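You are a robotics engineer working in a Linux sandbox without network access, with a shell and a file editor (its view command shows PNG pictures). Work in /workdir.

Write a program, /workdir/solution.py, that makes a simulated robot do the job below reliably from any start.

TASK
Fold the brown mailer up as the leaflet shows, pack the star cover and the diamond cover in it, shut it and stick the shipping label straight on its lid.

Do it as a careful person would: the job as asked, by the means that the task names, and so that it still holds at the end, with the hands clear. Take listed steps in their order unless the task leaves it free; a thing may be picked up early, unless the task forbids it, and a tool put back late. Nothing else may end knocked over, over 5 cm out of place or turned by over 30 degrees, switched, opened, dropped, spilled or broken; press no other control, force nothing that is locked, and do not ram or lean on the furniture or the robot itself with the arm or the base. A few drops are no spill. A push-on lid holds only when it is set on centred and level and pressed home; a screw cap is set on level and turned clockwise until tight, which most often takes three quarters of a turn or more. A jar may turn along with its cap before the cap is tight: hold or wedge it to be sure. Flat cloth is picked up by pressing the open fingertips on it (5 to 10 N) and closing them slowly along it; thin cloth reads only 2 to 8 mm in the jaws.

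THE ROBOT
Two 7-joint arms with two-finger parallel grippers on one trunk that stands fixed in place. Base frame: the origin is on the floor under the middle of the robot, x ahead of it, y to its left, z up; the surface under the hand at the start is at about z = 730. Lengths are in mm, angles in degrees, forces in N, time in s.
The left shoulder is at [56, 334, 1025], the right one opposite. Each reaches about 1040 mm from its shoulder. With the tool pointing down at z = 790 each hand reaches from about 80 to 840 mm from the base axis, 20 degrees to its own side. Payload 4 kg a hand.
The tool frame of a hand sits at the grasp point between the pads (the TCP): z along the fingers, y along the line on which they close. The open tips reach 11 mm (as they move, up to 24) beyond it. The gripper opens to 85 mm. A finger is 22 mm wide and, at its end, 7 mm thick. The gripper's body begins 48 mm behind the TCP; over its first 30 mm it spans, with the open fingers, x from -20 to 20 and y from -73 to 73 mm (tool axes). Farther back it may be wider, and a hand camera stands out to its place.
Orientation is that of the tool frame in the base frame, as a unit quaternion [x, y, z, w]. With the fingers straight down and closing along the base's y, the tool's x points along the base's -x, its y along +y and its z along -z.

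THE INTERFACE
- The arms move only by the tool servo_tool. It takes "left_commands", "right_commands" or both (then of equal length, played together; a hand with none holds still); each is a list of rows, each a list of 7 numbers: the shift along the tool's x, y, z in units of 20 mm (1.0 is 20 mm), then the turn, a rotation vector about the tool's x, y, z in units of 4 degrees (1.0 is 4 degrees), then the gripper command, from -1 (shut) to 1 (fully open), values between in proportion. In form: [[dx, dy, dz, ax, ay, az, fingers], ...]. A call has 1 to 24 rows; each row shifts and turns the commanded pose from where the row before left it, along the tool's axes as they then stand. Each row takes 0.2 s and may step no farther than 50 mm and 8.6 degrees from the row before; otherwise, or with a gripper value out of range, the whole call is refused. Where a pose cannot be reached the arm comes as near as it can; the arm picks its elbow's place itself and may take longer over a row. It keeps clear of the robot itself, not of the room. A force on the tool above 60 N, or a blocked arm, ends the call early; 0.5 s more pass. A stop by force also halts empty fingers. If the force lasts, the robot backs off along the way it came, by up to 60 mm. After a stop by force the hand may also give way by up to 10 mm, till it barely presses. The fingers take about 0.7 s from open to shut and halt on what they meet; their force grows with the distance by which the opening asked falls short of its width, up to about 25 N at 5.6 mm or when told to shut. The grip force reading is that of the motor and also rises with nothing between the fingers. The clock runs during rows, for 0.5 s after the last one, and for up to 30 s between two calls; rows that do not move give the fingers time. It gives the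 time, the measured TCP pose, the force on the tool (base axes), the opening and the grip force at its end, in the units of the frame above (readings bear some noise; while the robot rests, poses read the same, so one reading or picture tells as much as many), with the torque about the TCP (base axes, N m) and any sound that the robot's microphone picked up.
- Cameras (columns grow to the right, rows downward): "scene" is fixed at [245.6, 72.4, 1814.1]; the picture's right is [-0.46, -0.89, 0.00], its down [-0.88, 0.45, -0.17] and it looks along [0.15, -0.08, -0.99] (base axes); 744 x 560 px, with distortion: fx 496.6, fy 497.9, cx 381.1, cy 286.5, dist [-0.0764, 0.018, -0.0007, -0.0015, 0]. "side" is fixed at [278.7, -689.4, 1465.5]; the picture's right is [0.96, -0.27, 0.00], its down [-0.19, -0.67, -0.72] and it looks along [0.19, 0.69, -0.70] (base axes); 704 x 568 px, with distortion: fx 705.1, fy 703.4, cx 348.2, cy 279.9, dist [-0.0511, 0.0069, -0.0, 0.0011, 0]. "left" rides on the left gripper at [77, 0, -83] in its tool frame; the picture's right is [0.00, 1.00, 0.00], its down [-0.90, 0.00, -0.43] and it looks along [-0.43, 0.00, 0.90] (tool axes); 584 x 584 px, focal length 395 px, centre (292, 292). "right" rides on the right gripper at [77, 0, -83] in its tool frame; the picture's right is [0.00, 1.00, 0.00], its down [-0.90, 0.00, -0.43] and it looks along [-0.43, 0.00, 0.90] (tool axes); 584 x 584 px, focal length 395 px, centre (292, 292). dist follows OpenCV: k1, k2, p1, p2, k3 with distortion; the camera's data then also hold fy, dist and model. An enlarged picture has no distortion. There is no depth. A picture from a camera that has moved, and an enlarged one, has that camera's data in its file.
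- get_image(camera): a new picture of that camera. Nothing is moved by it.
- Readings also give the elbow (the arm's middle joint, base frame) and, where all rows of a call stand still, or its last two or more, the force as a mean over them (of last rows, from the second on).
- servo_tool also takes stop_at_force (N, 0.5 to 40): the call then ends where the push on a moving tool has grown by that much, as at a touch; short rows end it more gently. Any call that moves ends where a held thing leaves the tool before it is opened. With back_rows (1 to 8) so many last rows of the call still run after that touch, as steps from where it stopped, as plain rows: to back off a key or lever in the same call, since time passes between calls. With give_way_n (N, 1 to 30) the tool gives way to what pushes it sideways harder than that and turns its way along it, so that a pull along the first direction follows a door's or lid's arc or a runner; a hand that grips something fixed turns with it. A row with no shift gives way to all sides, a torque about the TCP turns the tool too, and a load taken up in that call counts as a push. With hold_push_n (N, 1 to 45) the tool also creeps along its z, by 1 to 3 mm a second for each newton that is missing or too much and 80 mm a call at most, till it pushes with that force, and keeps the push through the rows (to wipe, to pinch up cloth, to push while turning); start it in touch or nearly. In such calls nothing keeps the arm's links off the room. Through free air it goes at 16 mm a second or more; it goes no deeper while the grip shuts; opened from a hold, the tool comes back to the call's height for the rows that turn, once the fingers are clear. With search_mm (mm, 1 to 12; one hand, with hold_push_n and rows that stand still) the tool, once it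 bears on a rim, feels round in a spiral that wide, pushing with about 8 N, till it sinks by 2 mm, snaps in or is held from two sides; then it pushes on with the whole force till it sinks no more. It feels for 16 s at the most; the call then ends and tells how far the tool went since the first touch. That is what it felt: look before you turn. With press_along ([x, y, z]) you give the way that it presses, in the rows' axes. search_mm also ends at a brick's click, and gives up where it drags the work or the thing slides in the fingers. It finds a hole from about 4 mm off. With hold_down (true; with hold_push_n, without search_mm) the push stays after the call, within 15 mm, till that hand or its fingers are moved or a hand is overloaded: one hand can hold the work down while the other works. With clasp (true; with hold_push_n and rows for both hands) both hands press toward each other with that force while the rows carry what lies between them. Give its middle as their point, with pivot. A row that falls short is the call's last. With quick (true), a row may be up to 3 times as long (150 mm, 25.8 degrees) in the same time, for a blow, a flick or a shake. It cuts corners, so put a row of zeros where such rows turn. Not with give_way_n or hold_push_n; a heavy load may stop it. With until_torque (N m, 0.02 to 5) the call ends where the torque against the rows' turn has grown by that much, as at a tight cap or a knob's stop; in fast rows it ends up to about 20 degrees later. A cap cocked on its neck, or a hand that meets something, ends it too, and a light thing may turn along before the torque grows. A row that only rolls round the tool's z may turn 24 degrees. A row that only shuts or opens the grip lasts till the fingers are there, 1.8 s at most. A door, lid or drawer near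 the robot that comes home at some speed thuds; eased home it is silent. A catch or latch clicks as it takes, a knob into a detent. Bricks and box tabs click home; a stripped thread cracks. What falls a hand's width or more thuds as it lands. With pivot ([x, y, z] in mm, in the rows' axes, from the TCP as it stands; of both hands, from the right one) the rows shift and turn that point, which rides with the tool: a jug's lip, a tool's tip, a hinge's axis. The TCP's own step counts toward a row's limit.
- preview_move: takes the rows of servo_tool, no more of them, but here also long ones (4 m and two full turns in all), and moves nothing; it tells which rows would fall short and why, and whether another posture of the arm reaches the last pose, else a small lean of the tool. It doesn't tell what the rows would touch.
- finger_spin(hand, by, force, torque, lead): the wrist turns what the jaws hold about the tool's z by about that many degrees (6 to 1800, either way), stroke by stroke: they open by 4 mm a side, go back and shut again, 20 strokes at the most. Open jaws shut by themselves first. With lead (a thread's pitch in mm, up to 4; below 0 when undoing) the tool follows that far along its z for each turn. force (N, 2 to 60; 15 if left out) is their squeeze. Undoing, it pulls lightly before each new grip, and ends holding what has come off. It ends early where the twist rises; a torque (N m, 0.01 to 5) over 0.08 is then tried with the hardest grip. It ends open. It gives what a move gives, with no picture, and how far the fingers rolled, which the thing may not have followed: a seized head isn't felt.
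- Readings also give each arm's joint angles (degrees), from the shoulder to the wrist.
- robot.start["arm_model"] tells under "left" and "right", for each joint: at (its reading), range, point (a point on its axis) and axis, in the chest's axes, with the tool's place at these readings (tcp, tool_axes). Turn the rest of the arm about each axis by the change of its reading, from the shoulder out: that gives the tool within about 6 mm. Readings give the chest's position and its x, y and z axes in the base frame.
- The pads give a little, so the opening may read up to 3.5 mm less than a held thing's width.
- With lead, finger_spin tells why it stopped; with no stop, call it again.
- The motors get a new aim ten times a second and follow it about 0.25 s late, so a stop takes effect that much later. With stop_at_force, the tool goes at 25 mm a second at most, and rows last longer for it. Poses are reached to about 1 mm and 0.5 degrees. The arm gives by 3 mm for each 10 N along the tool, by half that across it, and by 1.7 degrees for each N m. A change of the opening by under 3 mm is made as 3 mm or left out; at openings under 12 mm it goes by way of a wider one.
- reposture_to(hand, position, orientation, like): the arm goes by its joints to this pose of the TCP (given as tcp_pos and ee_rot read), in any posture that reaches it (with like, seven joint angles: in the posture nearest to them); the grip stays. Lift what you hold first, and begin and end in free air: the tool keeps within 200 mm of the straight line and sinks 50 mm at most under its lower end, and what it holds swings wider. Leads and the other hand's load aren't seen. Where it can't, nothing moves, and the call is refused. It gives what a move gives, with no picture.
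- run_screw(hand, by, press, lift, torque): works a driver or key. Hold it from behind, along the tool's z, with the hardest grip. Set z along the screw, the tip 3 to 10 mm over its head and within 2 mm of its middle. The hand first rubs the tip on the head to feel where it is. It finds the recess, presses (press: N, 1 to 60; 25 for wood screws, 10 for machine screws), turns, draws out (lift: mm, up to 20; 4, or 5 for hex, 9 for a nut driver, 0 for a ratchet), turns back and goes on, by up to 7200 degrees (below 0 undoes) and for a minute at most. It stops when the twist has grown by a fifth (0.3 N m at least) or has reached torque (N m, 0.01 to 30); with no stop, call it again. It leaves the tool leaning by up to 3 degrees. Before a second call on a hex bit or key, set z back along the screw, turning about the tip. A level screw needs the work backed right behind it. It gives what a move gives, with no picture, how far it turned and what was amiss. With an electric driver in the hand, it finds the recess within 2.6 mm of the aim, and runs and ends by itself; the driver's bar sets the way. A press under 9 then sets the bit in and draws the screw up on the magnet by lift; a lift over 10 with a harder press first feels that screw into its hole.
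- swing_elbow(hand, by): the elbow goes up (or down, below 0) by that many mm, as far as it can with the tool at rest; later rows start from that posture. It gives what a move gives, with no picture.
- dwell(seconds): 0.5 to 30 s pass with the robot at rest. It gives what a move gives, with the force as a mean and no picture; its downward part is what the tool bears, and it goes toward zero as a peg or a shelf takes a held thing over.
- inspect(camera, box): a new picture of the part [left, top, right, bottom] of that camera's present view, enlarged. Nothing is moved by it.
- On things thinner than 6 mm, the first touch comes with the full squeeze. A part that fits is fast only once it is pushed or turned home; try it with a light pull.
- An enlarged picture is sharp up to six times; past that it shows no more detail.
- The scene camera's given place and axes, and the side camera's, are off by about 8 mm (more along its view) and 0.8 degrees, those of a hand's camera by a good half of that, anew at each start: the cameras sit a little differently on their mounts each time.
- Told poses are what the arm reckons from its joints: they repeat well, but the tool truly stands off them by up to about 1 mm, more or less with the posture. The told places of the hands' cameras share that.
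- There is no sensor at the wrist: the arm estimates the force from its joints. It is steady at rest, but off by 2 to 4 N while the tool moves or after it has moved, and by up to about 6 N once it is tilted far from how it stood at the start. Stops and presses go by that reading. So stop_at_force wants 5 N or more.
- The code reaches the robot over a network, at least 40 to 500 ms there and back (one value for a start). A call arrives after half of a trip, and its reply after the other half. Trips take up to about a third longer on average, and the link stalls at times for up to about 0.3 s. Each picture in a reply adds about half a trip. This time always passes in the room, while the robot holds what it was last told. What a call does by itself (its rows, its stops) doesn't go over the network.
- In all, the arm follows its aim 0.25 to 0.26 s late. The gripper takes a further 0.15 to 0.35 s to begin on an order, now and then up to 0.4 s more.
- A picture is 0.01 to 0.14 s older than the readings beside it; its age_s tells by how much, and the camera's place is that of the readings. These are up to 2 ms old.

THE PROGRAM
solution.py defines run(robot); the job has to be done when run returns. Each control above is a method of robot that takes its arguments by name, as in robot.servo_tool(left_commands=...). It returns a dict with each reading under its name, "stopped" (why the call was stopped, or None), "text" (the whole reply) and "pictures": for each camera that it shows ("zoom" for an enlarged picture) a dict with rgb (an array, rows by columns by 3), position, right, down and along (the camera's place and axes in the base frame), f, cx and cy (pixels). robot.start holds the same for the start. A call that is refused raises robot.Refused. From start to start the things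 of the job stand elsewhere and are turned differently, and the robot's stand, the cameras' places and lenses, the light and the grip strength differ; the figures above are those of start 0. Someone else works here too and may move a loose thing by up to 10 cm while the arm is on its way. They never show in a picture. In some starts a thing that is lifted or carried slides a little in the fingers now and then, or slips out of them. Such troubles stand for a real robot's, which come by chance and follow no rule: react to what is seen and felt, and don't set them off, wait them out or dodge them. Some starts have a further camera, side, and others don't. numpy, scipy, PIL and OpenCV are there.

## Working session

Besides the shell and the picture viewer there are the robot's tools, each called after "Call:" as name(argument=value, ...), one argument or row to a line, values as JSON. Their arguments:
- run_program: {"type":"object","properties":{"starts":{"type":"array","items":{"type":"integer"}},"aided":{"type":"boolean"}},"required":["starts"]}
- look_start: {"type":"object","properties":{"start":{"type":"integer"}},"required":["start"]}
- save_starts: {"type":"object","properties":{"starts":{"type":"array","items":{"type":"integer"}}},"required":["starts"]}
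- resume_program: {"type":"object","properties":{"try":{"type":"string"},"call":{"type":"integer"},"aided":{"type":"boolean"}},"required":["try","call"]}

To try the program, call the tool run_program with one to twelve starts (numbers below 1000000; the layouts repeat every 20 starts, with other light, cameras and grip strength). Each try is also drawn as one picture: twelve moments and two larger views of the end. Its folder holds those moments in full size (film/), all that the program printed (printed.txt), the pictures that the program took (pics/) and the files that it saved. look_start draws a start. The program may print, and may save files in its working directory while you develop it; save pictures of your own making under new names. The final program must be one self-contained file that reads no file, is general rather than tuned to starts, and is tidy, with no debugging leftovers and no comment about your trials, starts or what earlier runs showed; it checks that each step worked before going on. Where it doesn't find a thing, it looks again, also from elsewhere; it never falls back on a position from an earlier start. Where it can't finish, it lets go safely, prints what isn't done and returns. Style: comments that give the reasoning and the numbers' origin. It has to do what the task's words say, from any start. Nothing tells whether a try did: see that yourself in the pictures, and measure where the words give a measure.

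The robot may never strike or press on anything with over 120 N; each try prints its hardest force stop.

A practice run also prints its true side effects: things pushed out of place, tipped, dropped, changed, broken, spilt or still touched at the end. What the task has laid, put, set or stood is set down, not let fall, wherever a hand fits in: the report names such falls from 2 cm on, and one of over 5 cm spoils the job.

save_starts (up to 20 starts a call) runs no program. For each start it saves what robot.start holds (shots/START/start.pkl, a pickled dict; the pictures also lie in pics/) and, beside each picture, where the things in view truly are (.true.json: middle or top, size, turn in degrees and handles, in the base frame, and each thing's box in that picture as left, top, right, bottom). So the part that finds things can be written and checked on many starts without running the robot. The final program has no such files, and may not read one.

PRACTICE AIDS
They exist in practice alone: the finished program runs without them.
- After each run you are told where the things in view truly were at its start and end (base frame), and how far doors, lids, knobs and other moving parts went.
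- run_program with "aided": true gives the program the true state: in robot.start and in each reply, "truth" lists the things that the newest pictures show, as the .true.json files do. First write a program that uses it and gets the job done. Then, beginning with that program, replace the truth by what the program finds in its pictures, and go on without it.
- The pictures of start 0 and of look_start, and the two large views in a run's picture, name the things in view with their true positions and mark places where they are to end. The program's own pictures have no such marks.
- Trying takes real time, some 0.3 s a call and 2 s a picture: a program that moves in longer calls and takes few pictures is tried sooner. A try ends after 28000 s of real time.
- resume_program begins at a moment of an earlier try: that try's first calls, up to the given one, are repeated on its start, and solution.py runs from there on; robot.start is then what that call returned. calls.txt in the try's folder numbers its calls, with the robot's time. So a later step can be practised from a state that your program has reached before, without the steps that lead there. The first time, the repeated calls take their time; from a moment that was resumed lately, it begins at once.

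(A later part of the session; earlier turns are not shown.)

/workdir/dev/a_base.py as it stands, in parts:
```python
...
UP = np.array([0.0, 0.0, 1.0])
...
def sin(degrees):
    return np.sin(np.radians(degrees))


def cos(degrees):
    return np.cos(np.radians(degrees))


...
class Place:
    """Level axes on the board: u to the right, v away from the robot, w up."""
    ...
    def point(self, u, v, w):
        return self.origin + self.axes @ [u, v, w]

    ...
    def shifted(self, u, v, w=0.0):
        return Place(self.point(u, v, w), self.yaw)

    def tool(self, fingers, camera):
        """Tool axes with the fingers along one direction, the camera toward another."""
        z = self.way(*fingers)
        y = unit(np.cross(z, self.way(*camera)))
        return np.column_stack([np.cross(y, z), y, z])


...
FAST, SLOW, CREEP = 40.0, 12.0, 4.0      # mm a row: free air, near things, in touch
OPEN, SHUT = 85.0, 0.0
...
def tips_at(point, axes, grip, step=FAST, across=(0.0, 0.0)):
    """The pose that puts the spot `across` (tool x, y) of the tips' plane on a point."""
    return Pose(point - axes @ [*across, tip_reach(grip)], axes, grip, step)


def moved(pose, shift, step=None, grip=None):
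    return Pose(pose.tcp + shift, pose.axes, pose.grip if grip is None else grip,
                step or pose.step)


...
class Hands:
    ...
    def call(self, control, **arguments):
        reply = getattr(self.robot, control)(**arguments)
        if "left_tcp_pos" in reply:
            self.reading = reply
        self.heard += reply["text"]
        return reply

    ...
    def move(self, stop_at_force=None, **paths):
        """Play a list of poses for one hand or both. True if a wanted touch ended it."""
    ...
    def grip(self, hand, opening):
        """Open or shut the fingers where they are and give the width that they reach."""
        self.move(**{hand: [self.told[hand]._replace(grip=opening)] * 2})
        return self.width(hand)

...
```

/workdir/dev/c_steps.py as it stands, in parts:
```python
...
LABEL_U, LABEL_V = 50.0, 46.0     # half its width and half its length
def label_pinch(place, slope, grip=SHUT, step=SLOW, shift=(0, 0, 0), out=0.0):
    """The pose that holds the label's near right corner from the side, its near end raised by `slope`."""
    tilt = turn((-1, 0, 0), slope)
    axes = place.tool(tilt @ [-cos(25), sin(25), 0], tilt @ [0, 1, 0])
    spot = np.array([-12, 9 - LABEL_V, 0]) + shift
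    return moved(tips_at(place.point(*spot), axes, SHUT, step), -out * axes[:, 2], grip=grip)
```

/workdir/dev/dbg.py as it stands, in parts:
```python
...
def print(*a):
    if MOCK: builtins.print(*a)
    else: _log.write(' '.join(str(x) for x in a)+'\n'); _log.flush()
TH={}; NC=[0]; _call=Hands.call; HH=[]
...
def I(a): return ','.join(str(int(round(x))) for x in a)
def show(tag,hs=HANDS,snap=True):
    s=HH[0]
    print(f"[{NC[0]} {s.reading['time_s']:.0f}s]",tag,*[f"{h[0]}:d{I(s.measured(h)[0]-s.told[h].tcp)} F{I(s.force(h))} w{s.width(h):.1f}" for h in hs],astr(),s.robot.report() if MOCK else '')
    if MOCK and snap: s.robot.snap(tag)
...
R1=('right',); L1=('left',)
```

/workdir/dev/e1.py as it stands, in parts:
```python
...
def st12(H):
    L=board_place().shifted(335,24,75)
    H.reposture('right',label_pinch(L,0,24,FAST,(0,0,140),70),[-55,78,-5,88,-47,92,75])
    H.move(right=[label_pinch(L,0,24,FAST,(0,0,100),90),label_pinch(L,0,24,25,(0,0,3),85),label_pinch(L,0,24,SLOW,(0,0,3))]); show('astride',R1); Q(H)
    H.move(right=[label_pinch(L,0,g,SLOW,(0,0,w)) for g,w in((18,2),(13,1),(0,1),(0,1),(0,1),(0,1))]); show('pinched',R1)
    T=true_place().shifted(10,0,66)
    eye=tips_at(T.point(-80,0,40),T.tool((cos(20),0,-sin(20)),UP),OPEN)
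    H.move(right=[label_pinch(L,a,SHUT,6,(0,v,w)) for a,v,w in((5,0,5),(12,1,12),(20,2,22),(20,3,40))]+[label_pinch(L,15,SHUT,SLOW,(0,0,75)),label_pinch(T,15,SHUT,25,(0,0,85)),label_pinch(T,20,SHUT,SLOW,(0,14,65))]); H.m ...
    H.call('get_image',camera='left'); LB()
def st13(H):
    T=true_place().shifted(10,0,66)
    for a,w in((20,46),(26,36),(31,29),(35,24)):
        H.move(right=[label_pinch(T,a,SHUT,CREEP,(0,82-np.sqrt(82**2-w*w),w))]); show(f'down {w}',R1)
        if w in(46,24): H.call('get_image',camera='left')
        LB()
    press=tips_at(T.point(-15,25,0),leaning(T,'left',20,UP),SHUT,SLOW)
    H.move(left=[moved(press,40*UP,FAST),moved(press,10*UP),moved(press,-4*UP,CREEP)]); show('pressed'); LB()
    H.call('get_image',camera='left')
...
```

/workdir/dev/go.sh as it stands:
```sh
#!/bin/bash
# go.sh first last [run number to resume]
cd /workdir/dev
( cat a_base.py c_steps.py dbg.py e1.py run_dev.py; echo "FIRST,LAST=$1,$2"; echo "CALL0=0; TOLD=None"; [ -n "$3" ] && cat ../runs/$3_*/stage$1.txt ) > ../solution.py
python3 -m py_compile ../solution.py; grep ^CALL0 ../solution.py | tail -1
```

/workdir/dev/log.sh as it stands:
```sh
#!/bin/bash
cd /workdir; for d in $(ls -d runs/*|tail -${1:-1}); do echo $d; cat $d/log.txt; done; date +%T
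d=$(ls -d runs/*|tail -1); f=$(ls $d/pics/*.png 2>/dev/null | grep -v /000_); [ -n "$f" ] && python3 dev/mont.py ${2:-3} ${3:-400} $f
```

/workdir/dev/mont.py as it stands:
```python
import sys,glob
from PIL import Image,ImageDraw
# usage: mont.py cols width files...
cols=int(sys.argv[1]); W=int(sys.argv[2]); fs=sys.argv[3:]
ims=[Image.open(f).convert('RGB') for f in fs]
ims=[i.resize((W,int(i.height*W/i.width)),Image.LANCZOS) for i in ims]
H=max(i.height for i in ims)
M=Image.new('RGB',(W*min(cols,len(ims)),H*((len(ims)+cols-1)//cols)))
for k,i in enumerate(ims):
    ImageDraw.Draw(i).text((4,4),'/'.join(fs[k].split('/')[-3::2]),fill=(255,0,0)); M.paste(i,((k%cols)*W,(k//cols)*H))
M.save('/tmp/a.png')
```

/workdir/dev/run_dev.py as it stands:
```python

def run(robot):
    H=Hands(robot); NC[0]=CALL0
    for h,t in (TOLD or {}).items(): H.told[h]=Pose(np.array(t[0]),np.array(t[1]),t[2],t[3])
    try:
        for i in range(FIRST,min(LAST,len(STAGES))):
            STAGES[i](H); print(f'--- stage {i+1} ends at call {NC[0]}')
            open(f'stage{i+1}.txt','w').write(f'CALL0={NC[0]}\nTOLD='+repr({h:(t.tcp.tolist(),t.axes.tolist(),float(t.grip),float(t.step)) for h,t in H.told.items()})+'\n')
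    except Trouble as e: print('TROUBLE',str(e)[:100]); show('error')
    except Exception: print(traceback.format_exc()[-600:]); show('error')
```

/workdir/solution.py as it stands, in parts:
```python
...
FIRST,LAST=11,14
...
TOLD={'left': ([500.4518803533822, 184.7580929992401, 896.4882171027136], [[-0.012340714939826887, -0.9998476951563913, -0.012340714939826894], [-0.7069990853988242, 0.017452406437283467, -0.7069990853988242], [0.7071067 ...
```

```bash
cd /workdir/dev; rm -f ../runs/036*/pics/*_side.png ../runs/036*/pics/*_right.png; ./log.sh 1 3 420
```

```text
runs/036_start3
[135 401s] astride r:d-1,0,0 F-1,4,0 w24.1  
   q -32,43,-36,104,-30,47,117 -70,79,-20,105,-48,73,79
[136 403s] pinched r:d0,0,0 F-2,4,1 w0.3  
Traceback (most recent call last):
  File "solution.py", line 743, in run
    STAGES[i](H); print(f'--- stage {i+1} ends at call {NC[0]}')
    ~~~~~~~~~^^^
  File "solution.py", line 715, in st12
    T=true_place().shifted(10,0,66)
      ~~~~~~~~~~^^
  File "solution.py", line 649, in true_place
    m=TH[name]; return Place([*m['centre'][:2],738.7],m['yaw'])
      ~~^^^^^^
KeyError: 'brown mailer'

[136 403s] error l:d-1,-1,-2 F-2,1,-2 w85.3 r:d0,0,0 F-2,4,1 w0.3  
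19:31:53
```

View /tmp/a.png

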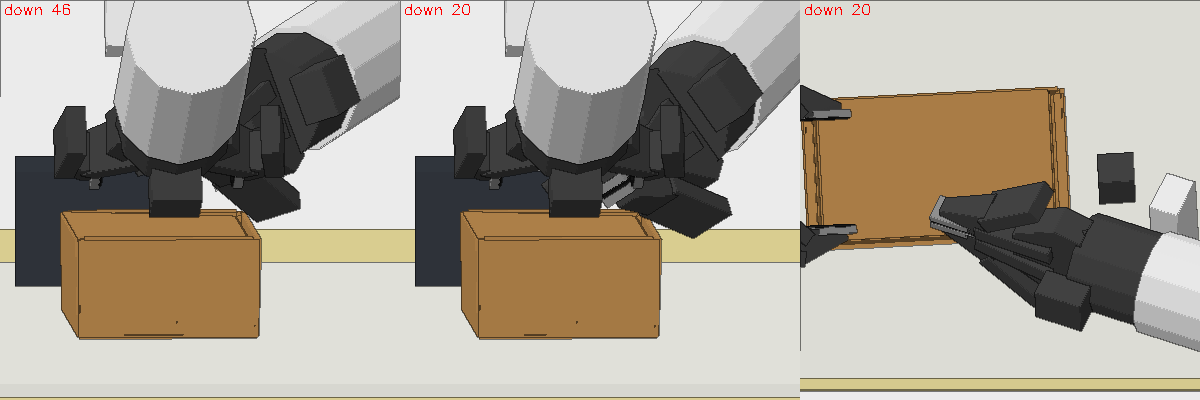

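```bash
cd /workdir/dev; sed -i 's/T=true_place().shifted(10,0,66)/T=Place([490,-18,738.7],-90).shifted(10,0,66)/' e1.py; sed -i 's/^cd \/workdir;/rm -f \/tmp\/a.png; cd \/workdir;/' log.sh; ./go.sh 11 14 033
```

```text
CALL0=133
```

Call:
resume_program(
  try="033_start3",
  call=133,
  aided=true,
)

```text
start 3: the program ran to its end; ended at 436 s after 27 calls; force stops 0; side effects: none; picture: runs/037_start3/film.png
truly, at the start (base frame, mm): brown mailer middle [447.0, -30.0, 740.0], turned -90.0 degrees; star cover middle [477.0, 260.0, 748.0], turned -90.0 degrees; brown mailer inside top [451.0, -30.0, 742.0], turned -90.0 degrees; diamond cover middle [477.0, 350.0, 748.0], turned -90.0 degrees; shipping label middle [471.0, -365.0, 814.0], turned -90.0 degrees; brown mailer right back ear middle [535.0, -155.0, 740.0], turned to 0.0 degrees (shut 90.0, open 0.0); brown mailer left inner wall middle [447.0, 174.0, 740.0], turned to 0.0 degrees (shut 90.0, open 0.0); brown mailer left wall top middle [447.0, 140.0, 740.0], turned to 0.0 degrees (shut 90.0, open 0.0); brown mailer right outer wall middle [447.0, -165.0, 740.0], turned to -0.0 degrees (shut 90.0, open 0.0); brown mailer left back ear middle [535.0, 95.0, 740.0], turned to 0.0 degrees (shut 90.0, open 0.0); brown mailer right lid wing middle [624.0, -145.0, 740.0], turned to 0.0 degrees (shut 90.0, open 0.0); brown mailer left outer wall middle [447.0, 105.0, 740.0], turned to -0.0 degrees (shut 90.0, open 0.0); brown mailer right wall top middle [447.0, -200.0, 740.0], turned to 0.0 degrees (shut 90.0, open 0.0); brown mailer back wall middle [536.0, -30.0, 740.0], turned to -0.0 degrees (shut 90.0, open 0.0); white work board middle [532.0, -30.0, 734.0], turned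 -90.0 degrees; brown mailer right inner wall middle [447.0, -234.0, 740.0], turned to 0.0 degrees (shut 90.0, open 0.0)
truly, at the end (base frame, mm): brown mailer middle [524.0, 140.0, 740.0], turned -103.0 degrees; shipping label middle [477.0, -31.0, 814.0], turned -94.0 degrees; brown mailer right wall top middle [502.0, 42.0, 804.0], turned to 89.8 degrees (shut 90.0, open 0.0); brown mailer right lid wing middle [505.0, 49.0, 778.0], turned to 89.0 degrees (shut 90.0, open 0.0); brown mailer right inner wall middle [503.0, 46.0, 773.0], turned to 89.5 degrees (shut 90.0, open 0.0); brown mailer right front ear middle [471.0, 49.0, 771.0], turned to 89.5 degrees (shut 90.0, open 0.0); brown mailer right outer wall middle [501.0, 39.0, 772.0], turned to 89.6 degrees (shut 90.0, open 0.0); brown mailer lid middle [524.0, 140.0, 801.0], turned to 91.0 degrees (shut 90.0, open 0.0); brown mailer tuck flap middle [470.0, 152.0, 771.0], turned to 88.6 degrees (shut 90.0, open 0.0); brown mailer front wall middle [467.0, 152.0, 772.0], turned to 89.3 degrees (shut 90.0, open 0.0); label feeder middle [514.0, -34.0, 776.0], turned -94.0 degrees; brown mailer back wall middle [579.0, 127.0, 772.0], turned to 91.1 degrees (shut 90.0, open 0.0); white work board middle [534.0, -30.0, 734.0], turned -90.0 degrees; brown mailer left wall top middle [546.0, 238.0, 803.0], turned to 92.8 degrees (shut 90.0, open 0.0); brown mailer left inner wall middle [545.0, 234.0, 772.0], turned to 86.6 degrees (shut 90.0, open 0.0); leaflet middle [888.0, 74.0, 863.0], turned -93.0 degrees
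truly, parts that move: brown mailer right back ear turns from 90 (shut) to 0 (open) degrees: 0 at the start, 0 to 0 on the way, 0 at the end; brown mailer left inner wall turns from 90 (shut) to 0 (open) degrees: 0 at the start, 0 to 86.6 on the way, 86.6 at the end; brown mailer left wall top turns from 90 (shut) to 0 (open) degrees: 0 at the start, 0 to 92.8 on the way, 92.8 at the end; brown mailer right outer wall turns from 90 (shut) to 0 (open) degrees: -0 at the start, -0 to 89.6 on the way, 89.6 at the end; brown mailer left back ear turns from 90 (shut) to 0 (open) degrees: 0 at the start, 0 to 0 on the way, 0 at the end; brown mailer right lid wing turns from 90 (shut) to 0 (open) degrees: 0 at the start, 0 to 89.1 on the way, 89 at the end; brown mailer left outer wall turns from 90 (shut) to 0 (open) degrees: -0 at the start, -0 to 89.6 on the way, 89.6 at the end; brown mailer right wall top turns from 90 (shut) to 0 (open) degrees: 0 at the start, 0 to 90 on the way, 89.8 at the end
```

```bash
cd /workdir/dev; rm -f ../runs/037*/pics/*_side.png ../runs/037*/pics/*_right.png; ./log.sh 1 3 420
```

```text
runs/037_start3
[135 401s] astride r:d0,1,0 F-1,4,0 w24.1  
   q -32,43,-36,104,-30,47,117 -70,79,-20,105,-48,73,79
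[136 403s] pinched r:d0,0,0 F-2,4,2 w0.3  
[139 412s] over l:d0,0,-2 F-5,-1,0 w85.3 r:d-9,0,16 F-14,-5,14 w6.1  
   q -36,72,-51,108,-44,30,140 -30,75,-40,136,-120,54,110
   label [484.0, -35.0, 861.0] -107.0 44 [828.0, 894.0] 140
--- stage 12 ends at call 140
[141 414s] down 46 r:d-17,2,30 F-27,-12,38 w5.1  
   label [476.0, -34.0, 859.0] -108.0 40 [829.0, 889.0] 142
[143 416s] down 36 r:d-11,2,21 F-22,-4,21 w0.7  
   label [478.0, -30.0, 849.0] -98.0 26 [829.0, 869.0] 143
[144 417s] down 29 r:d-16,1,21 F-27,-9,24 w0.7  
   label [470.0, -30.0, 846.0] -97.0 21 [827.0, 864.0] 144
[145 418s] down 24 r:d-6,1,7 F-12,1,-4 w0.7  
   label [480.0, -30.0, 833.0] -95.0 7 [820.0, 846.0] 146
[147 422s] pressed l:d-2,-2,21 F-15,8,38 w0.0 r:d-9,-1,2 F-14,-3,-12 w1.4  
   label [476.0, -31.0, 829.0] -94.0 4 [817.0, 841.0] 147
--- stage 13 ends at call 148
[149 423s] opened l:d0,-1,17 F-9,4,30 w0.0 r:d-1,2,5 F-2,6,4 w16.3  
   label [479.0, -31.0, 829.0] -94.0 0 [813.0, 845.0] 149
  stopped: row 3 (right hand): the held thing left the tool; the commanded pose is now the
[153 427s] out 15 l:d1,-1,17 F-8,4,28 w0.0 r:d0,0,0 F-1,4,2 w13.6 bw=91 fw=89 liw=87 llw=89 lwt=93 l=91 riw=90 rlw=89 row=90 rwt=90 tf=88 M=[524,140,740]-103t0 
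   label [479.0, -31.0, 823.0] -94.0 0 [813.0, 833.0] 153
[155 429s] out 35 l:d1,-1,17 F-8,4,28 w0.0 r:d-1,0,1 F-2,4,1 w13.6  
   label [477.0, -31.0, 814.0] -94.0 0 [813.0, 815.0] 155
[157 431s] out 70 l:d1,-1,17 F-8,3,28 w0.0 r:d-1,0,0 F-1,6,0 w13.6 low=90 M=[524,140,740]-103t0? 
   label [477.0, -31.0, 814.0] -94.0 0 [813.0, 815.0] 157
   label [477.0, -31.0, 814.0] -94.0 0 [813.0, 815.0] 160
--- stage 14 ends at call 160
19:35:32
```

View /tmp/a.png

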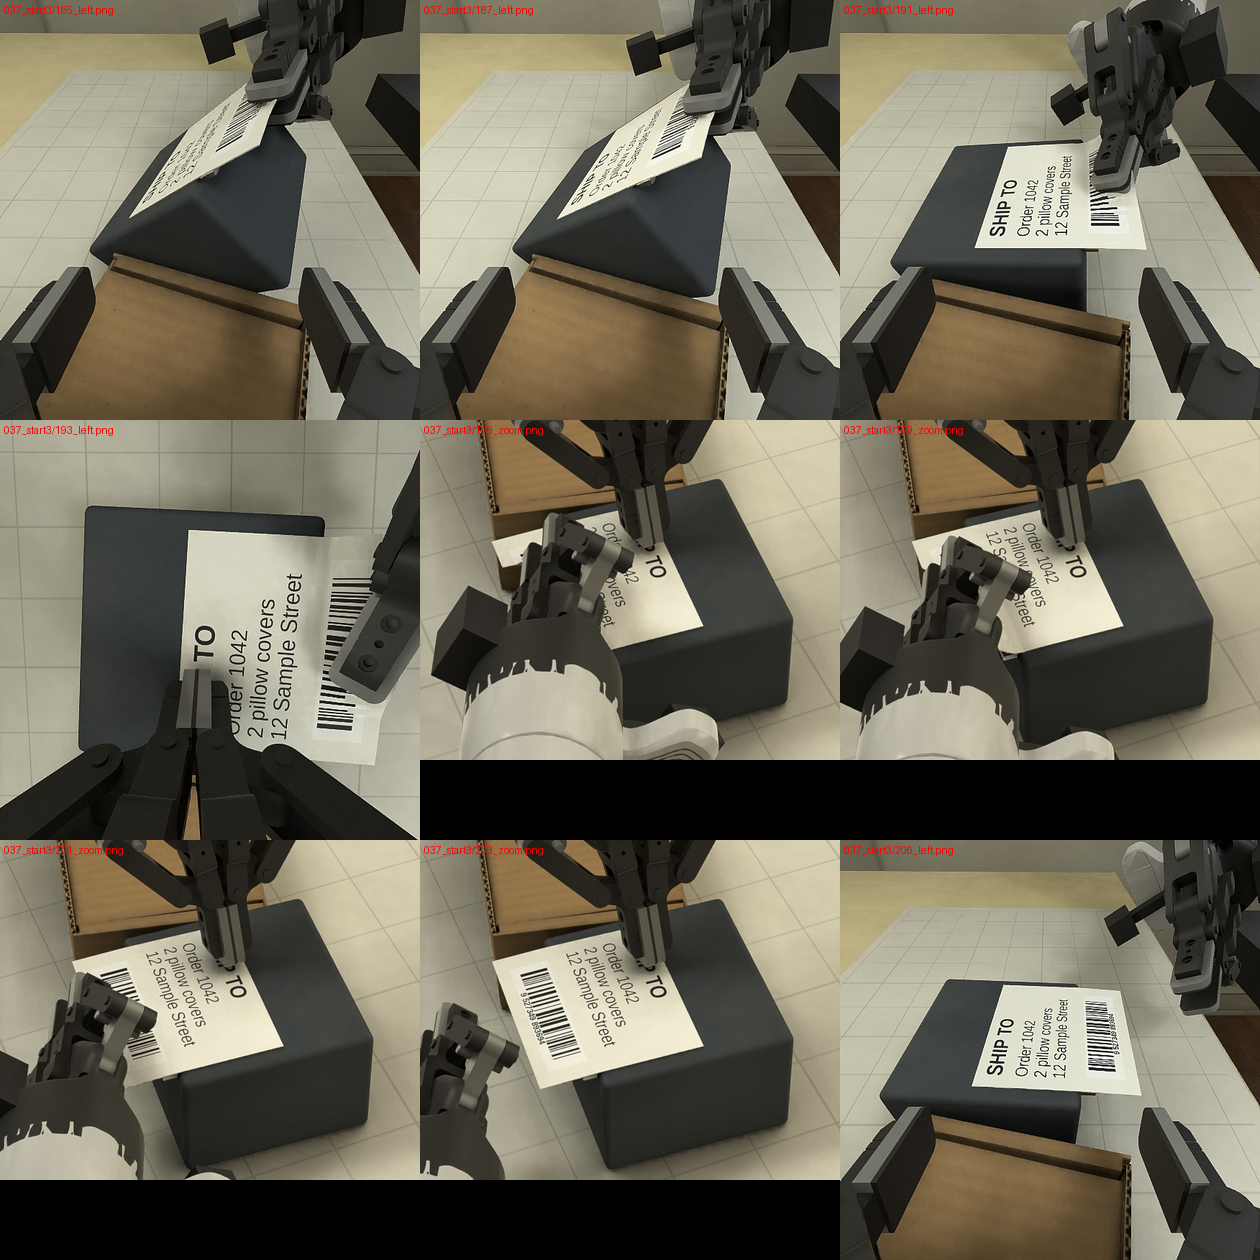

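```bash
cd /workdir
ls runs/037_start3/film; tail -32 runs/037_start3/calls.txt | cut -c1-150 | head -12
```

```text
00_389s.png
01_389s.png
02_410s.png
03_410s.png
04_410s.png
05_410s.png
06_436s.png
07_436s.png
08_436s.png
09_436s.png
10_436s.png
11_436s.png
129 384.6 s get_image
130 384.8 s get_image
131 385.0 s inspect
132 388.7 s servo_tool
133 388.8 s get_image
134 397.7 s reposture_to
135 401.3 s servo_tool
136 403.4 s servo_tool
137 408.9 s servo_tool
138 410.4 s servo_tool
139 412.5 s servo_tool
140 412.6 s get_image
```

View /workdir/runs/037_start3/film.png

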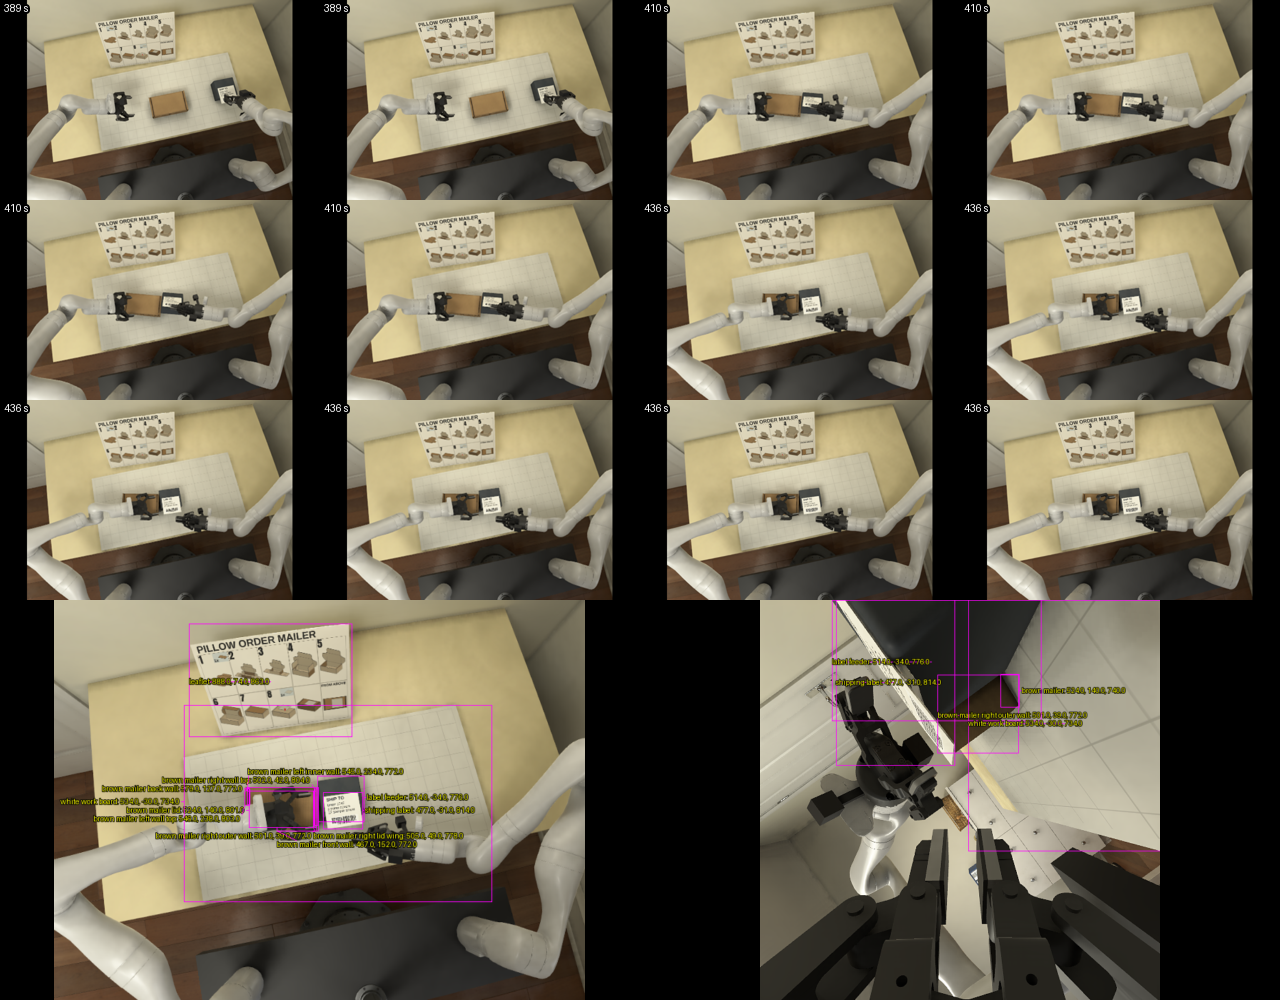

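```bash
cd /workdir/dev; cat > x1.py <<'E'
def FE():
    t=TH['label feeder']; l=TH['shipping label']; return f"feeder {t['centre']} {t['yaw']} t{t.get('tilt')} label {l['centre']} {l['yaw']} t{l.get('tilt')} {l.get('foot_top_z')}"
def x(H):
    L=Place([471,-365,738.7+75],-90); H.told['right']=label_pinch(L,0,0,SLOW,(0,0,1))
    eye=tips_at(L.point(-120,-10,30),L.tool((cos(10),0,-sin(10)),UP),OPEN)
    H.move(left=[moved(H.told['left'],60*UP),moved(eye,30*UP),eye]); H.call('get_image',camera='left'); show('0',R1); print(FE())
    for a,v,w in((2,0,3),(5,0,5),(8,0.5,8),(12,1,12),(16,1.5,17),(20,2,22),(25,3,35)):
        H.move(right=[label_pinch(L,a,SHUT,CREEP,(0,v,w))]); show(f'{w}',R1); print(FE())
        if w in(8,17,35): H.call('get_image',camera='left')
STAGES=[x]
E
cat > gx.sh <<'E'
#!/bin/bash
# gx.sh file call0 : one-off experiment
cd /workdir/dev
( cat a_base.py c_steps.py dbg.py e1.py $1 run_dev.py; echo "FIRST,LAST=0,9"; echo "CALL0=$2; TOLD=None" ) > ../solution.py
python3 -m py_compile ../solution.py
E
chmod +x gx.sh; ./gx.sh x1.py 136
```

```text
(no output)
```

Call:
resume_program(
  try="036_start3",
  call=136,
  aided=true,
)

```text
start 3: the program ran to its end; ended at 415 s after 12 calls; force stops 0; side effects: po label is still touched; picture: runs/038_start3/film.png
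truly, at the start (base frame, mm): brown mailer middle [447.0, -30.0, 740.0], turned -90.0 degrees; star cover middle [477.0, 260.0, 748.0], turned -90.0 degrees; brown mailer inside top [451.0, -30.0, 742.0], turned -90.0 degrees; diamond cover middle [477.0, 350.0, 748.0], turned -90.0 degrees; shipping label middle [471.0, -365.0, 814.0], turned -90.0 degrees; brown mailer right back ear middle [535.0, -155.0, 740.0], turned to 0.0 degrees (shut 90.0, open 0.0); brown mailer left inner wall middle [447.0, 174.0, 740.0], turned to 0.0 degrees (shut 90.0, open 0.0); brown mailer left wall top middle [447.0, 140.0, 740.0], turned to 0.0 degrees (shut 90.0, open 0.0); brown mailer right outer wall middle [447.0, -165.0, 740.0], turned to -0.0 degrees (shut 90.0, open 0.0); brown mailer left back ear middle [535.0, 95.0, 740.0], turned to 0.0 degrees (shut 90.0, open 0.0); brown mailer right lid wing middle [624.0, -145.0, 740.0], turned to 0.0 degrees (shut 90.0, open 0.0); brown mailer left outer wall middle [447.0, 105.0, 740.0], turned to -0.0 degrees (shut 90.0, open 0.0); brown mailer right wall top middle [447.0, -200.0, 740.0], turned to 0.0 degrees (shut 90.0, open 0.0); brown mailer back wall middle [536.0, -30.0, 740.0], turned to -0.0 degrees (shut 90.0, open 0.0); white work board middle [532.0, -30.0, 734.0], turned -90.0 degrees; brown mailer right inner wall middle [447.0, -234.0, 740.0], turned to 0.0 degrees (shut 90.0, open 0.0)
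truly, at the end (base frame, mm): shipping label middle [474.0, -365.0, 832.0], turned -91.0 degrees; label feeder middle [505.0, -365.0, 784.0], turned -91.0 degrees; brown mailer right wall top middle [490.0, -118.0, 804.0], turned to 90.0 degrees (shut 90.0, open 0.0); brown mailer right outer wall middle [490.0, -121.0, 772.0], turned to 89.6 degrees (shut 90.0, open 0.0); brown mailer right lid wing middle [491.0, -110.0, 778.0], turned to 89.0 degrees (shut 90.0, open 0.0); brown mailer lid middle [490.0, -18.0, 801.0], turned to 91.1 degrees (shut 90.0, open 0.0); brown mailer tuck flap middle [435.0, -18.0, 771.0], turned to 88.5 degrees (shut 90.0, open 0.0); brown mailer front wall middle [432.0, -18.0, 772.0], turned to 89.2 degrees (shut 90.0, open 0.0); white work board middle [532.0, -30.0, 734.0], turned -90.0 degrees; brown mailer back wall middle [547.0, -18.0, 772.0], turned to 91.1 degrees (shut 90.0, open 0.0); brown mailer left wall top middle [490.0, 82.0, 803.0], turned to 92.8 degrees (shut 90.0, open 0.0); brown mailer left inner wall middle [490.0, 79.0, 772.0], turned to 86.6 degrees (shut 90.0, open 0.0); brown mailer left outer wall middle [490.0, 86.0, 772.0], turned to 89.6 degrees (shut 90.0, open 0.0)
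truly, parts that move: brown mailer right back ear turns from 90 (shut) to 0 (open) degrees: 0 at the start, 0 to 0 on the way, 0 at the end; brown mailer left inner wall turns from 90 (shut) to 0 (open) degrees: 0 at the start, 0 to 86.6 on the way, 86.6 at the end; brown mailer left wall top turns from 90 (shut) to 0 (open) degrees: 0 at the start, 0 to 92.8 on the way, 92.8 at the end; brown mailer right outer wall turns from 90 (shut) to 0 (open) degrees: -0 at the start, -0 to 89.6 on the way, 89.6 at the end; brown mailer left back ear turns from 90 (shut) to 0 (open) degrees: 0 at the start, 0 to 0 on the way, 0 at the end; brown mailer right lid wing turns from 90 (shut) to 0 (open) degrees: 0 at the start, 0 to 89.1 on the way, 89 at the end; brown mailer left outer wall turns from 90 (shut) to 0 (open) degrees: -0 at the start, -0 to 89.6 on the way, 89.6 at the end; brown mailer right wall top turns from 90 (shut) to 0 (open) degrees: 0 at the start, 0 to 90 on the way, 90 at the end
```

```bash
cd /workdir/dev; rm -f ../runs/038*/pics/*_side.png ../runs/038*/pics/*_right.png; ./log.sh 1 4 330
```

```text
runs/038_start3
[138 408s] 0 r:d1,0,0 F-1,3,1 w0.3  
feeder [509.0, -365.0, 776.0] -90.0 t0 label [472.0, -365.0, 814.0] -90.0 t0 [813.0, 815.0]
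[139 408s] 3 r:d1,0,-1 F-1,3,-3 w0.3  
feeder [509.0, -365.0, 776.0] -90.0 t0 label [472.0, -365.0, 815.0] -90.0 t0 [813.0, 816.0]
[140 409s] 5 r:d1,0,-2 F-2,6,-7 w0.3  
feeder [509.0, -365.0, 776.0] -90.0 t0 label [472.0, -365.0, 815.0] -90.0 t0 [813.0, 818.0]
[141 410s] 8 r:d2,0,-3 F-1,3,-12 w0.7  
feeder [509.0, -365.0, 777.0] -90.0 t0 label [472.0, -365.0, 817.0] -90.0 t0 [814.0, 820.0]
[143 411s] 12 r:d3,0,-3 F3,3,-14 w0.7  
feeder [510.0, -365.0, 778.0] -90.0 t1 label [474.0, -365.0, 820.0] -90.0 t1 [815.0, 825.0]
[144 412s] 17 r:d3,0,-5 F2,5,-15 w0.7  
feeder [509.0, -365.0, 778.0] -90.0 t2 label [474.0, -364.0, 822.0] -90.0 t2 [816.0, 828.0]
[146 414s] 22 r:d3,0,-8 F3,5,-15 w0.7  
feeder [509.0, -365.0, 779.0] -90.0 t2 label [474.0, -365.0, 824.0] -90.0 t2 [816.0, 831.0]
[147 415s] 35 r:d3,0,-9 F4,4,-16 w0.7  
feeder [505.0, -365.0, 784.0] -91.0 t8 label [474.0, -365.0, 832.0] -91.0 t8 [820.0, 844.0]
--- stage 1 ends at call 148
19:42:01
```

View /tmp/a.png

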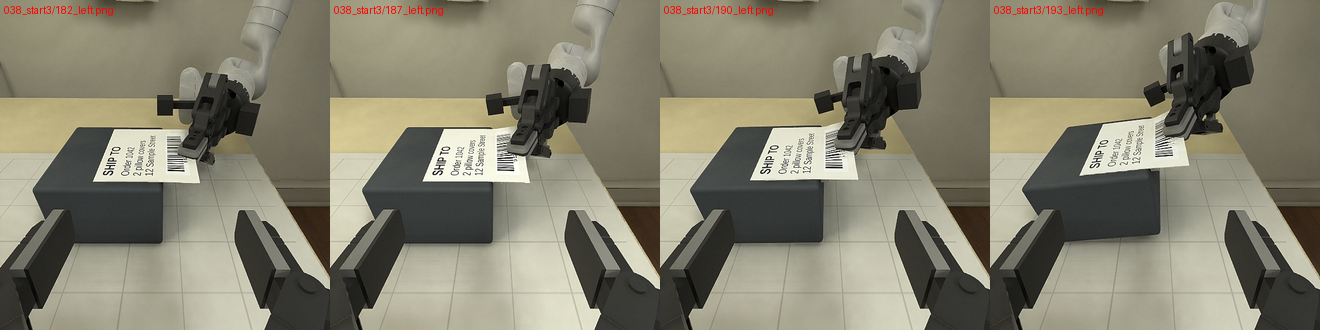

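```bash
cd /workdir/dev; cat > x1.py <<'E'
def FE():
    t=TH['label feeder']; l=TH['shipping label']; return f"   feeder {I(t['centre'])} t{t.get('tilt')} label {I(l['centre'])} {l['yaw']} t{l.get('tilt')} {I(l.get('foot_top_z'))}"
def off():
    t=TH['label feeder']; l=TH['shipping label']; return abs(t['centre'][0]-l['centre'][0]-37)>5 or l.get('tilt',0)-t.get('tilt',0)>3
def x(H):
    L=Place([471,-365,738.7+75],-90); H.told['right']=label_pinch(L,0,0,SLOW,(0,0,1))
    eye=tips_at(L.point(-120,-10,30),L.tool((cos(10),0,-sin(10)),UP),OPEN)
    H.move(left=[moved(H.told['left'],60*UP),moved(eye,30*UP),eye]); H.call('get_image',camera='left'); show('0',R1); print(FE())
    for v in(-2,-4,-7,-12):
        H.move(right=[label_pinch(L,0,SHUT,CREEP,(0,v,1))]); show(f'pull {v}',R1); print(FE())
    H.call('get_image',camera='left')
    if off(): return
    H.move(right=[label_pinch(L,0,SHUT,CREEP,(0,0,1))])
    for u in(14,28,42):
        H.grip('right',16); t=TH['label feeder']; L=Place([*t['centre'][:2],813.7],t['yaw']).shifted(0,-38)
        H.move(right=[label_pinch(L,0,16,CREEP,(u,-25,0)),label_pinch(L,0,16,CREEP,(u,0,1))]); H.grip('right',0); show(f'u {u}',R1)
        for a,v,w in((2,0,3),(5,0,5),(8,0.5,8),(12,1,12),(16,1.5,17)):
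            H.move(right=[label_pinch(L,a,SHUT,CREEP,(u,v,w))]); show(f'{w}',R1); print(FE())
        H.call('get_image',camera='left')
        if off(): return
        H.move(right=[label_pinch(L,0,SHUT,CREEP,(u,0,1))])
STAGES=[x]
E
./gx.sh x1.py 136
```

```text
(no output)
```

Call:
resume_program(
  try="036_start3",
  call=136,
  aided=true,
)

```text
start 3: the program ran to its end; ended at 451 s after 37 calls; force stops 0; side effects: po label is still touched; picture: runs/039_start3/film.png
truly, at the start (base frame, mm): brown mailer middle [447.0, -30.0, 740.0], turned -90.0 degrees; star cover middle [477.0, 260.0, 748.0], turned -90.0 degrees; brown mailer inside top [451.0, -30.0, 742.0], turned -90.0 degrees; diamond cover middle [477.0, 350.0, 748.0], turned -90.0 degrees; shipping label middle [471.0, -365.0, 814.0], turned -90.0 degrees; brown mailer right back ear middle [535.0, -155.0, 740.0], turned to 0.0 degrees (shut 90.0, open 0.0); brown mailer left inner wall middle [447.0, 174.0, 740.0], turned to 0.0 degrees (shut 90.0, open 0.0); brown mailer left wall top middle [447.0, 140.0, 740.0], turned to 0.0 degrees (shut 90.0, open 0.0); brown mailer right outer wall middle [447.0, -165.0, 740.0], turned to -0.0 degrees (shut 90.0, open 0.0); brown mailer left back ear middle [535.0, 95.0, 740.0], turned to 0.0 degrees (shut 90.0, open 0.0); brown mailer right lid wing middle [624.0, -145.0, 740.0], turned to 0.0 degrees (shut 90.0, open 0.0); brown mailer left outer wall middle [447.0, 105.0, 740.0], turned to -0.0 degrees (shut 90.0, open 0.0); brown mailer right wall top middle [447.0, -200.0, 740.0], turned to 0.0 degrees (shut 90.0, open 0.0); brown mailer back wall middle [536.0, -30.0, 740.0], turned to -0.0 degrees (shut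 90.0, open 0.0); white work board middle [532.0, -30.0, 734.0], turned -90.0 degrees; brown mailer right inner wall middle [447.0, -234.0, 740.0], turned to 0.0 degrees (shut 90.0, open 0.0)
truly, at the end (base frame, mm): shipping label middle [468.0, -365.0, 824.0], turned -89.0 degrees; label feeder middle [506.0, -365.0, 776.0], turned -90.0 degrees; brown mailer right wall top middle [490.0, -118.0, 804.0], turned to 90.0 degrees (shut 90.0, open 0.0); brown mailer right outer wall middle [490.0, -121.0, 772.0], turned to 89.6 degrees (shut 90.0, open 0.0); brown mailer right lid wing middle [490.0, -110.0, 778.0], turned to 89.0 degrees (shut 90.0, open 0.0); brown mailer lid middle [490.0, -18.0, 802.0], turned to 90.9 degrees (shut 90.0, open 0.0); brown mailer tuck flap middle [435.0, -18.0, 771.0], turned to 88.7 degrees (shut 90.0, open 0.0); brown mailer front wall middle [432.0, -18.0, 772.0], turned to 89.3 degrees (shut 90.0, open 0.0); white work board middle [532.0, -30.0, 734.0], turned -90.0 degrees; brown mailer back wall middle [547.0, -18.0, 772.0], turned to 91.1 degrees (shut 90.0, open 0.0); brown mailer left wall top middle [490.0, 82.0, 803.0], turned to 92.8 degrees (shut 90.0, open 0.0); brown mailer left inner wall middle [490.0, 79.0, 772.0], turned to 86.6 degrees (shut 90.0, open 0.0); brown mailer left outer wall middle [490.0, 86.0, 772.0], turned to 89.6 degrees (shut 90.0, open 0.0)
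truly, parts that move: brown mailer right back ear turns from 90 (shut) to 0 (open) degrees: 0 at the start, 0 to 0 on the way, 0 at the end; brown mailer left inner wall turns from 90 (shut) to 0 (open) degrees: 0 at the start, 0 to 86.6 on the way, 86.6 at the end; brown mailer left wall top turns from 90 (shut) to 0 (open) degrees: 0 at the start, 0 to 92.8 on the way, 92.8 at the end; brown mailer right outer wall turns from 90 (shut) to 0 (open) degrees: -0 at the start, -0 to 89.6 on the way, 89.6 at the end; brown mailer left back ear turns from 90 (shut) to 0 (open) degrees: 0 at the start, 0 to 0 on the way, 0 at the end; brown mailer right lid wing turns from 90 (shut) to 0 (open) degrees: 0 at the start, 0 to 89.1 on the way, 89 at the end; brown mailer left outer wall turns from 90 (shut) to 0 (open) degrees: -0 at the start, -0 to 89.6 on the way, 89.6 at the end; brown mailer right wall top turns from 90 (shut) to 0 (open) degrees: 0 at the start, 0 to 90 on the way, 90 at the end
```

```bash
cd /workdir/dev; rm -f ../runs/039*/pics/*_side.png ../runs/039*/pics/*_right.png; ./log.sh 1 4 330
```

```text
runs/039_start3
[138 408s] 0 r:d1,0,0 F-1,3,1 w0.3  
   feeder 509,-365,776 t0 label 472,-365,814 -90.0 t0 813,815
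[139 408s] pull -2 r:d3,0,0 F3,3,1 w0.3  
   feeder 509,-365,776 t0 label 472,-365,814 -90.0 t0 813,815
[140 409s] pull -4 r:d5,0,0 F8,3,1 w0.3  
   feeder 509,-365,776 t0 label 472,-365,814 -90.0 t0 813,815
[141 410s] pull -7 r:d7,0,0 F14,4,0 w0.3  
   feeder 508,-365,777 t1 label 471,-365,814 -90.0 t1 813,815
[142 411s] pull -12 r:d7,0,0 F14,3,1 w0.3  
   feeder 505,-365,780 t4 label 465,-365,815 -90.0 t4 810,819
[147 419s] u 14 r:d1,0,0 F-3,3,0 w0.3  
[148 420s] 3 r:d1,0,-1 F-2,3,-6 w0.3  
   feeder 508,-365,776 t0 label 471,-365,815 -90.0 t0 813,816
[149 421s] 5 r:d1,0,-2 F-3,4,-8 w0.3  
   feeder 508,-365,776 t0 label 471,-365,815 -90.0 t0 813,818
[150 421s] 8 r:d1,0,-2 F0,4,-13 w0.7  
   feeder 509,-365,777 t0 label 472,-365,817 -90.0 t0 814,821
[151 422s] 12 r:d2,0,-3 F2,4,-16 w0.7  
   feeder 509,-365,778 t1 label 473,-365,820 -90.0 t1 815,824
[152 423s] 17 r:d2,0,-4 F4,6,-16 w0.7  
   feeder 509,-365,779 t3 label 474,-365,823 -90.0 t3 816,829
[157 433s] u 28 r:d0,0,0 F-3,5,0 w0.3  
[158 434s] 3 r:d0,0,-1 F-2,4,-4 w0.3  
   feeder 507,-365,776 t0 label 470,-365,815 -90.0 t0 813,816
[159 434s] 5 r:d0,0,-1 F-2,5,-6 w0.3  
   feeder 507,-365,776 t0 label 470,-365,816 -90.0 t0 813,819
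[160 435s] 8 r:d0,0,-2 F-1,4,-12 w0.7  
   feeder 507,-365,777 t0 label 470,-365,817 -90.0 t0 813,821
[161 436s] 12 r:d2,0,-2 F0,4,-13 w0.7  
   feeder 507,-365,778 t1 label 472,-365,821 -90.0 t1 815,826
[162 437s] 17 r:d3,1,-4 F4,6,-14 w0.7  
   feeder 508,-365,779 t2 label 473,-365,823 -90.0 t2 816,830
[167 446s] u 42 r:d-1,0,0 F-2,4,0 w0.3  
[168 447s] 3 r:d-1,0,-1 F0,4,-4 w0.3  
   feeder 506,-365,776 t0 label 468,-365,815 -90.0 t0 814,816
[169 447s] 5 r:d0,0,-1 F0,4,-8 w0.3  
   feeder 506,-365,776 t0 label 468,-365,816 -90.0 t0 814,818
[170 448s] 8 r:d-1,0,1 F-5,3,2 w0.3  
   feeder 506,-365,776 t0 label 468,-365,819 -90.0 t8 814,824
[171 449s] 12 r:d0,0,2 F-3,5,-1 w0.3  
   feeder 506,-365,776 t0 label 468,-365,821 -90.0 t14 814,829
[172 450s] 17 r:d0,0,0 F-2,4,-1 w0.3  
   feeder 506,-365,776 t0 label 468,-365,824 -89.0 t10 814,833
--- stage 1 ends at call 173
19:48:19
```

```bash
cd /workdir/dev
python3 - <<'E'
s=open('c_steps.py').read()
s=s.replace("tilt @ [-cos(25), sin(25), 0]","tilt @ [-cos(20), sin(20), 0]").replace("np.array([-12, 9 - LABEL_V, 0])","np.array([LABEL_U - 17, 9 - LABEL_V, 0])")
open('c_steps.py','w').write(s)
s=open('e1.py').read()
s=s.replace("label_pinch(L,0,24,FAST,(0,0,100),90),label_pinch(L,0,24,25,(0,0,3),85)","label_pinch(L,0,24,FAST,(0,0,100),50),label_pinch(L,0,24,25,(0,0,3),45)")
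s=s.replace("    H.move(right=[label_pinch(L,a,SHUT,6,(0,v,w)) for a,v,w in((5,0,5),(12,1,12),(20,2,22),(20,3,40))]","    for w in(3,4,5,6,7,8,10): H.move(right=[label_pinch(L,w,SHUT,6,(0,0,w))]); show(f'lift {w}',R1)\n    H.move(right=[label_pinch(L,a,SHUT,6,(0,v,w)) for a,v,w in((12,1,12),(15,2,22),(15,3,40))]")
s=s.replace("((20,46),(26,36),","((20,55),(20,46),(26,36),")
open('e1.py','w').write(s)
E
./go.sh 11 14 033
```

```text
CALL0=133
```

Call:
resume_program(
  try="033_start3",
  call=133,
  aided=true,
)

```text
start 3: the program ran to its end; ended at 439 s after 34 calls; force stops 0; side effects: none; picture: runs/040_start3/film.png
truly, at the start (base frame, mm): brown mailer middle [447.0, -30.0, 740.0], turned -90.0 degrees; star cover middle [477.0, 260.0, 748.0], turned -90.0 degrees; brown mailer inside top [451.0, -30.0, 742.0], turned -90.0 degrees; diamond cover middle [477.0, 350.0, 748.0], turned -90.0 degrees; shipping label middle [471.0, -365.0, 814.0], turned -90.0 degrees; brown mailer right back ear middle [535.0, -155.0, 740.0], turned to 0.0 degrees (shut 90.0, open 0.0); brown mailer left inner wall middle [447.0, 174.0, 740.0], turned to 0.0 degrees (shut 90.0, open 0.0); brown mailer left wall top middle [447.0, 140.0, 740.0], turned to 0.0 degrees (shut 90.0, open 0.0); brown mailer right outer wall middle [447.0, -165.0, 740.0], turned to -0.0 degrees (shut 90.0, open 0.0); brown mailer left back ear middle [535.0, 95.0, 740.0], turned to 0.0 degrees (shut 90.0, open 0.0); brown mailer right lid wing middle [624.0, -145.0, 740.0], turned to 0.0 degrees (shut 90.0, open 0.0); brown mailer left outer wall middle [447.0, 105.0, 740.0], turned to -0.0 degrees (shut 90.0, open 0.0); brown mailer right wall top middle [447.0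, -200.0, 740.0], turned to 0.0 degrees (shut 90.0, open 0.0); brown mailer back wall middle [536.0, -30.0, 740.0], turned to -0.0 degrees (shut 90.0, open 0.0); white work board middle [532.0, -30.0, 734.0], turned -90.0 degrees; brown mailer right inner wall middle [447.0, -234.0, 740.0], turned to 0.0 degrees (shut 90.0, open 0.0)
truly, at the end (base frame, mm): brown mailer middle [489.0, -18.0, 740.0], turned -91.0 degrees; shipping label middle [491.0, -30.0, 803.0], turned -90.0 degrees; brown mailer left wall top middle [490.0, 82.0, 803.0], turned to 92.8 degrees (shut 90.0, open 0.0); brown mailer left lid wing middle [491.0, 74.0, 778.0], turned to 89.0 degrees (shut 90.0, open 0.0); brown mailer left inner wall middle [490.0, 78.0, 772.0], turned to 86.6 degrees (shut 90.0, open 0.0); brown mailer left outer wall middle [490.0, 86.0, 772.0], turned to 89.6 degrees (shut 90.0, open 0.0); brown mailer left front ear middle [458.0, 83.0, 771.0], turned to 89.5 degrees (shut 90.0, open 0.0); brown mailer lid middle [490.0, -18.0, 801.0], turned to 91.5 degrees (shut 90.0, open 0.0); brown mailer right front ear middle [456.0, -118.0, 771.0], turned to 89.5 degrees (shut 90.0, open 0.0); brown mailer right wall top middle [489.0, -118.0, 804.0], turned to 90.0 degrees (shut 90.0, open 0.0); brown mailer tuck flap middle [435.0, -17.0, 771.0], turned to 88.1 degrees (shut 90.0, open 0.0); brown mailer front wall middle [432.0, -17.0, 772.0], turned to 89.4 degrees (shut 90.0, open 0.0); brown mailer back wall middle [546.0, -18.0, 772.0], turned to 90.9 degrees (shut 90.0, open 0.0); brown mailer right lid wing middle [490.0, -110.0, 778.0], turned to 89.1 degrees (shut 90.0, open 0.0); brown mailer right inner wall middle [489.0, -114.0, 773.0], turned to 89.4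 degrees (shut 90.0, open 0.0); brown mailer right outer wall middle [489.0, -121.0, 772.0], turned to 89.6 degrees (shut 90.0, open 0.0)
truly, parts that move: brown mailer right back ear turns from 90 (shut) to 0 (open) degrees: 0 at the start, 0 to 0 on the way, 0 at the end; brown mailer left inner wall turns from 90 (shut) to 0 (open) degrees: 0 at the start, 0 to 86.6 on the way, 86.6 at the end; brown mailer left wall top turns from 90 (shut) to 0 (open) degrees: 0 at the start, 0 to 92.8 on the way, 92.8 at the end; brown mailer right outer wall turns from 90 (shut) to 0 (open) degrees: -0 at the start, -0 to 89.7 on the way, 89.6 at the end; brown mailer left back ear turns from 90 (shut) to 0 (open) degrees: 0 at the start, 0 to 0 on the way, 0 at the end; brown mailer right lid wing turns from 90 (shut) to 0 (open) degrees: 0 at the start, 0 to 89.1 on the way, 89.1 at the end; brown mailer left outer wall turns from 90 (shut) to 0 (open) degrees: -0 at the start, -0 to 89.6 on the way, 89.6 at the end; brown mailer right wall top turns from 90 (shut) to 0 (open) degrees: 0 at the start, 0 to 90 on the way, 90 at the end
```

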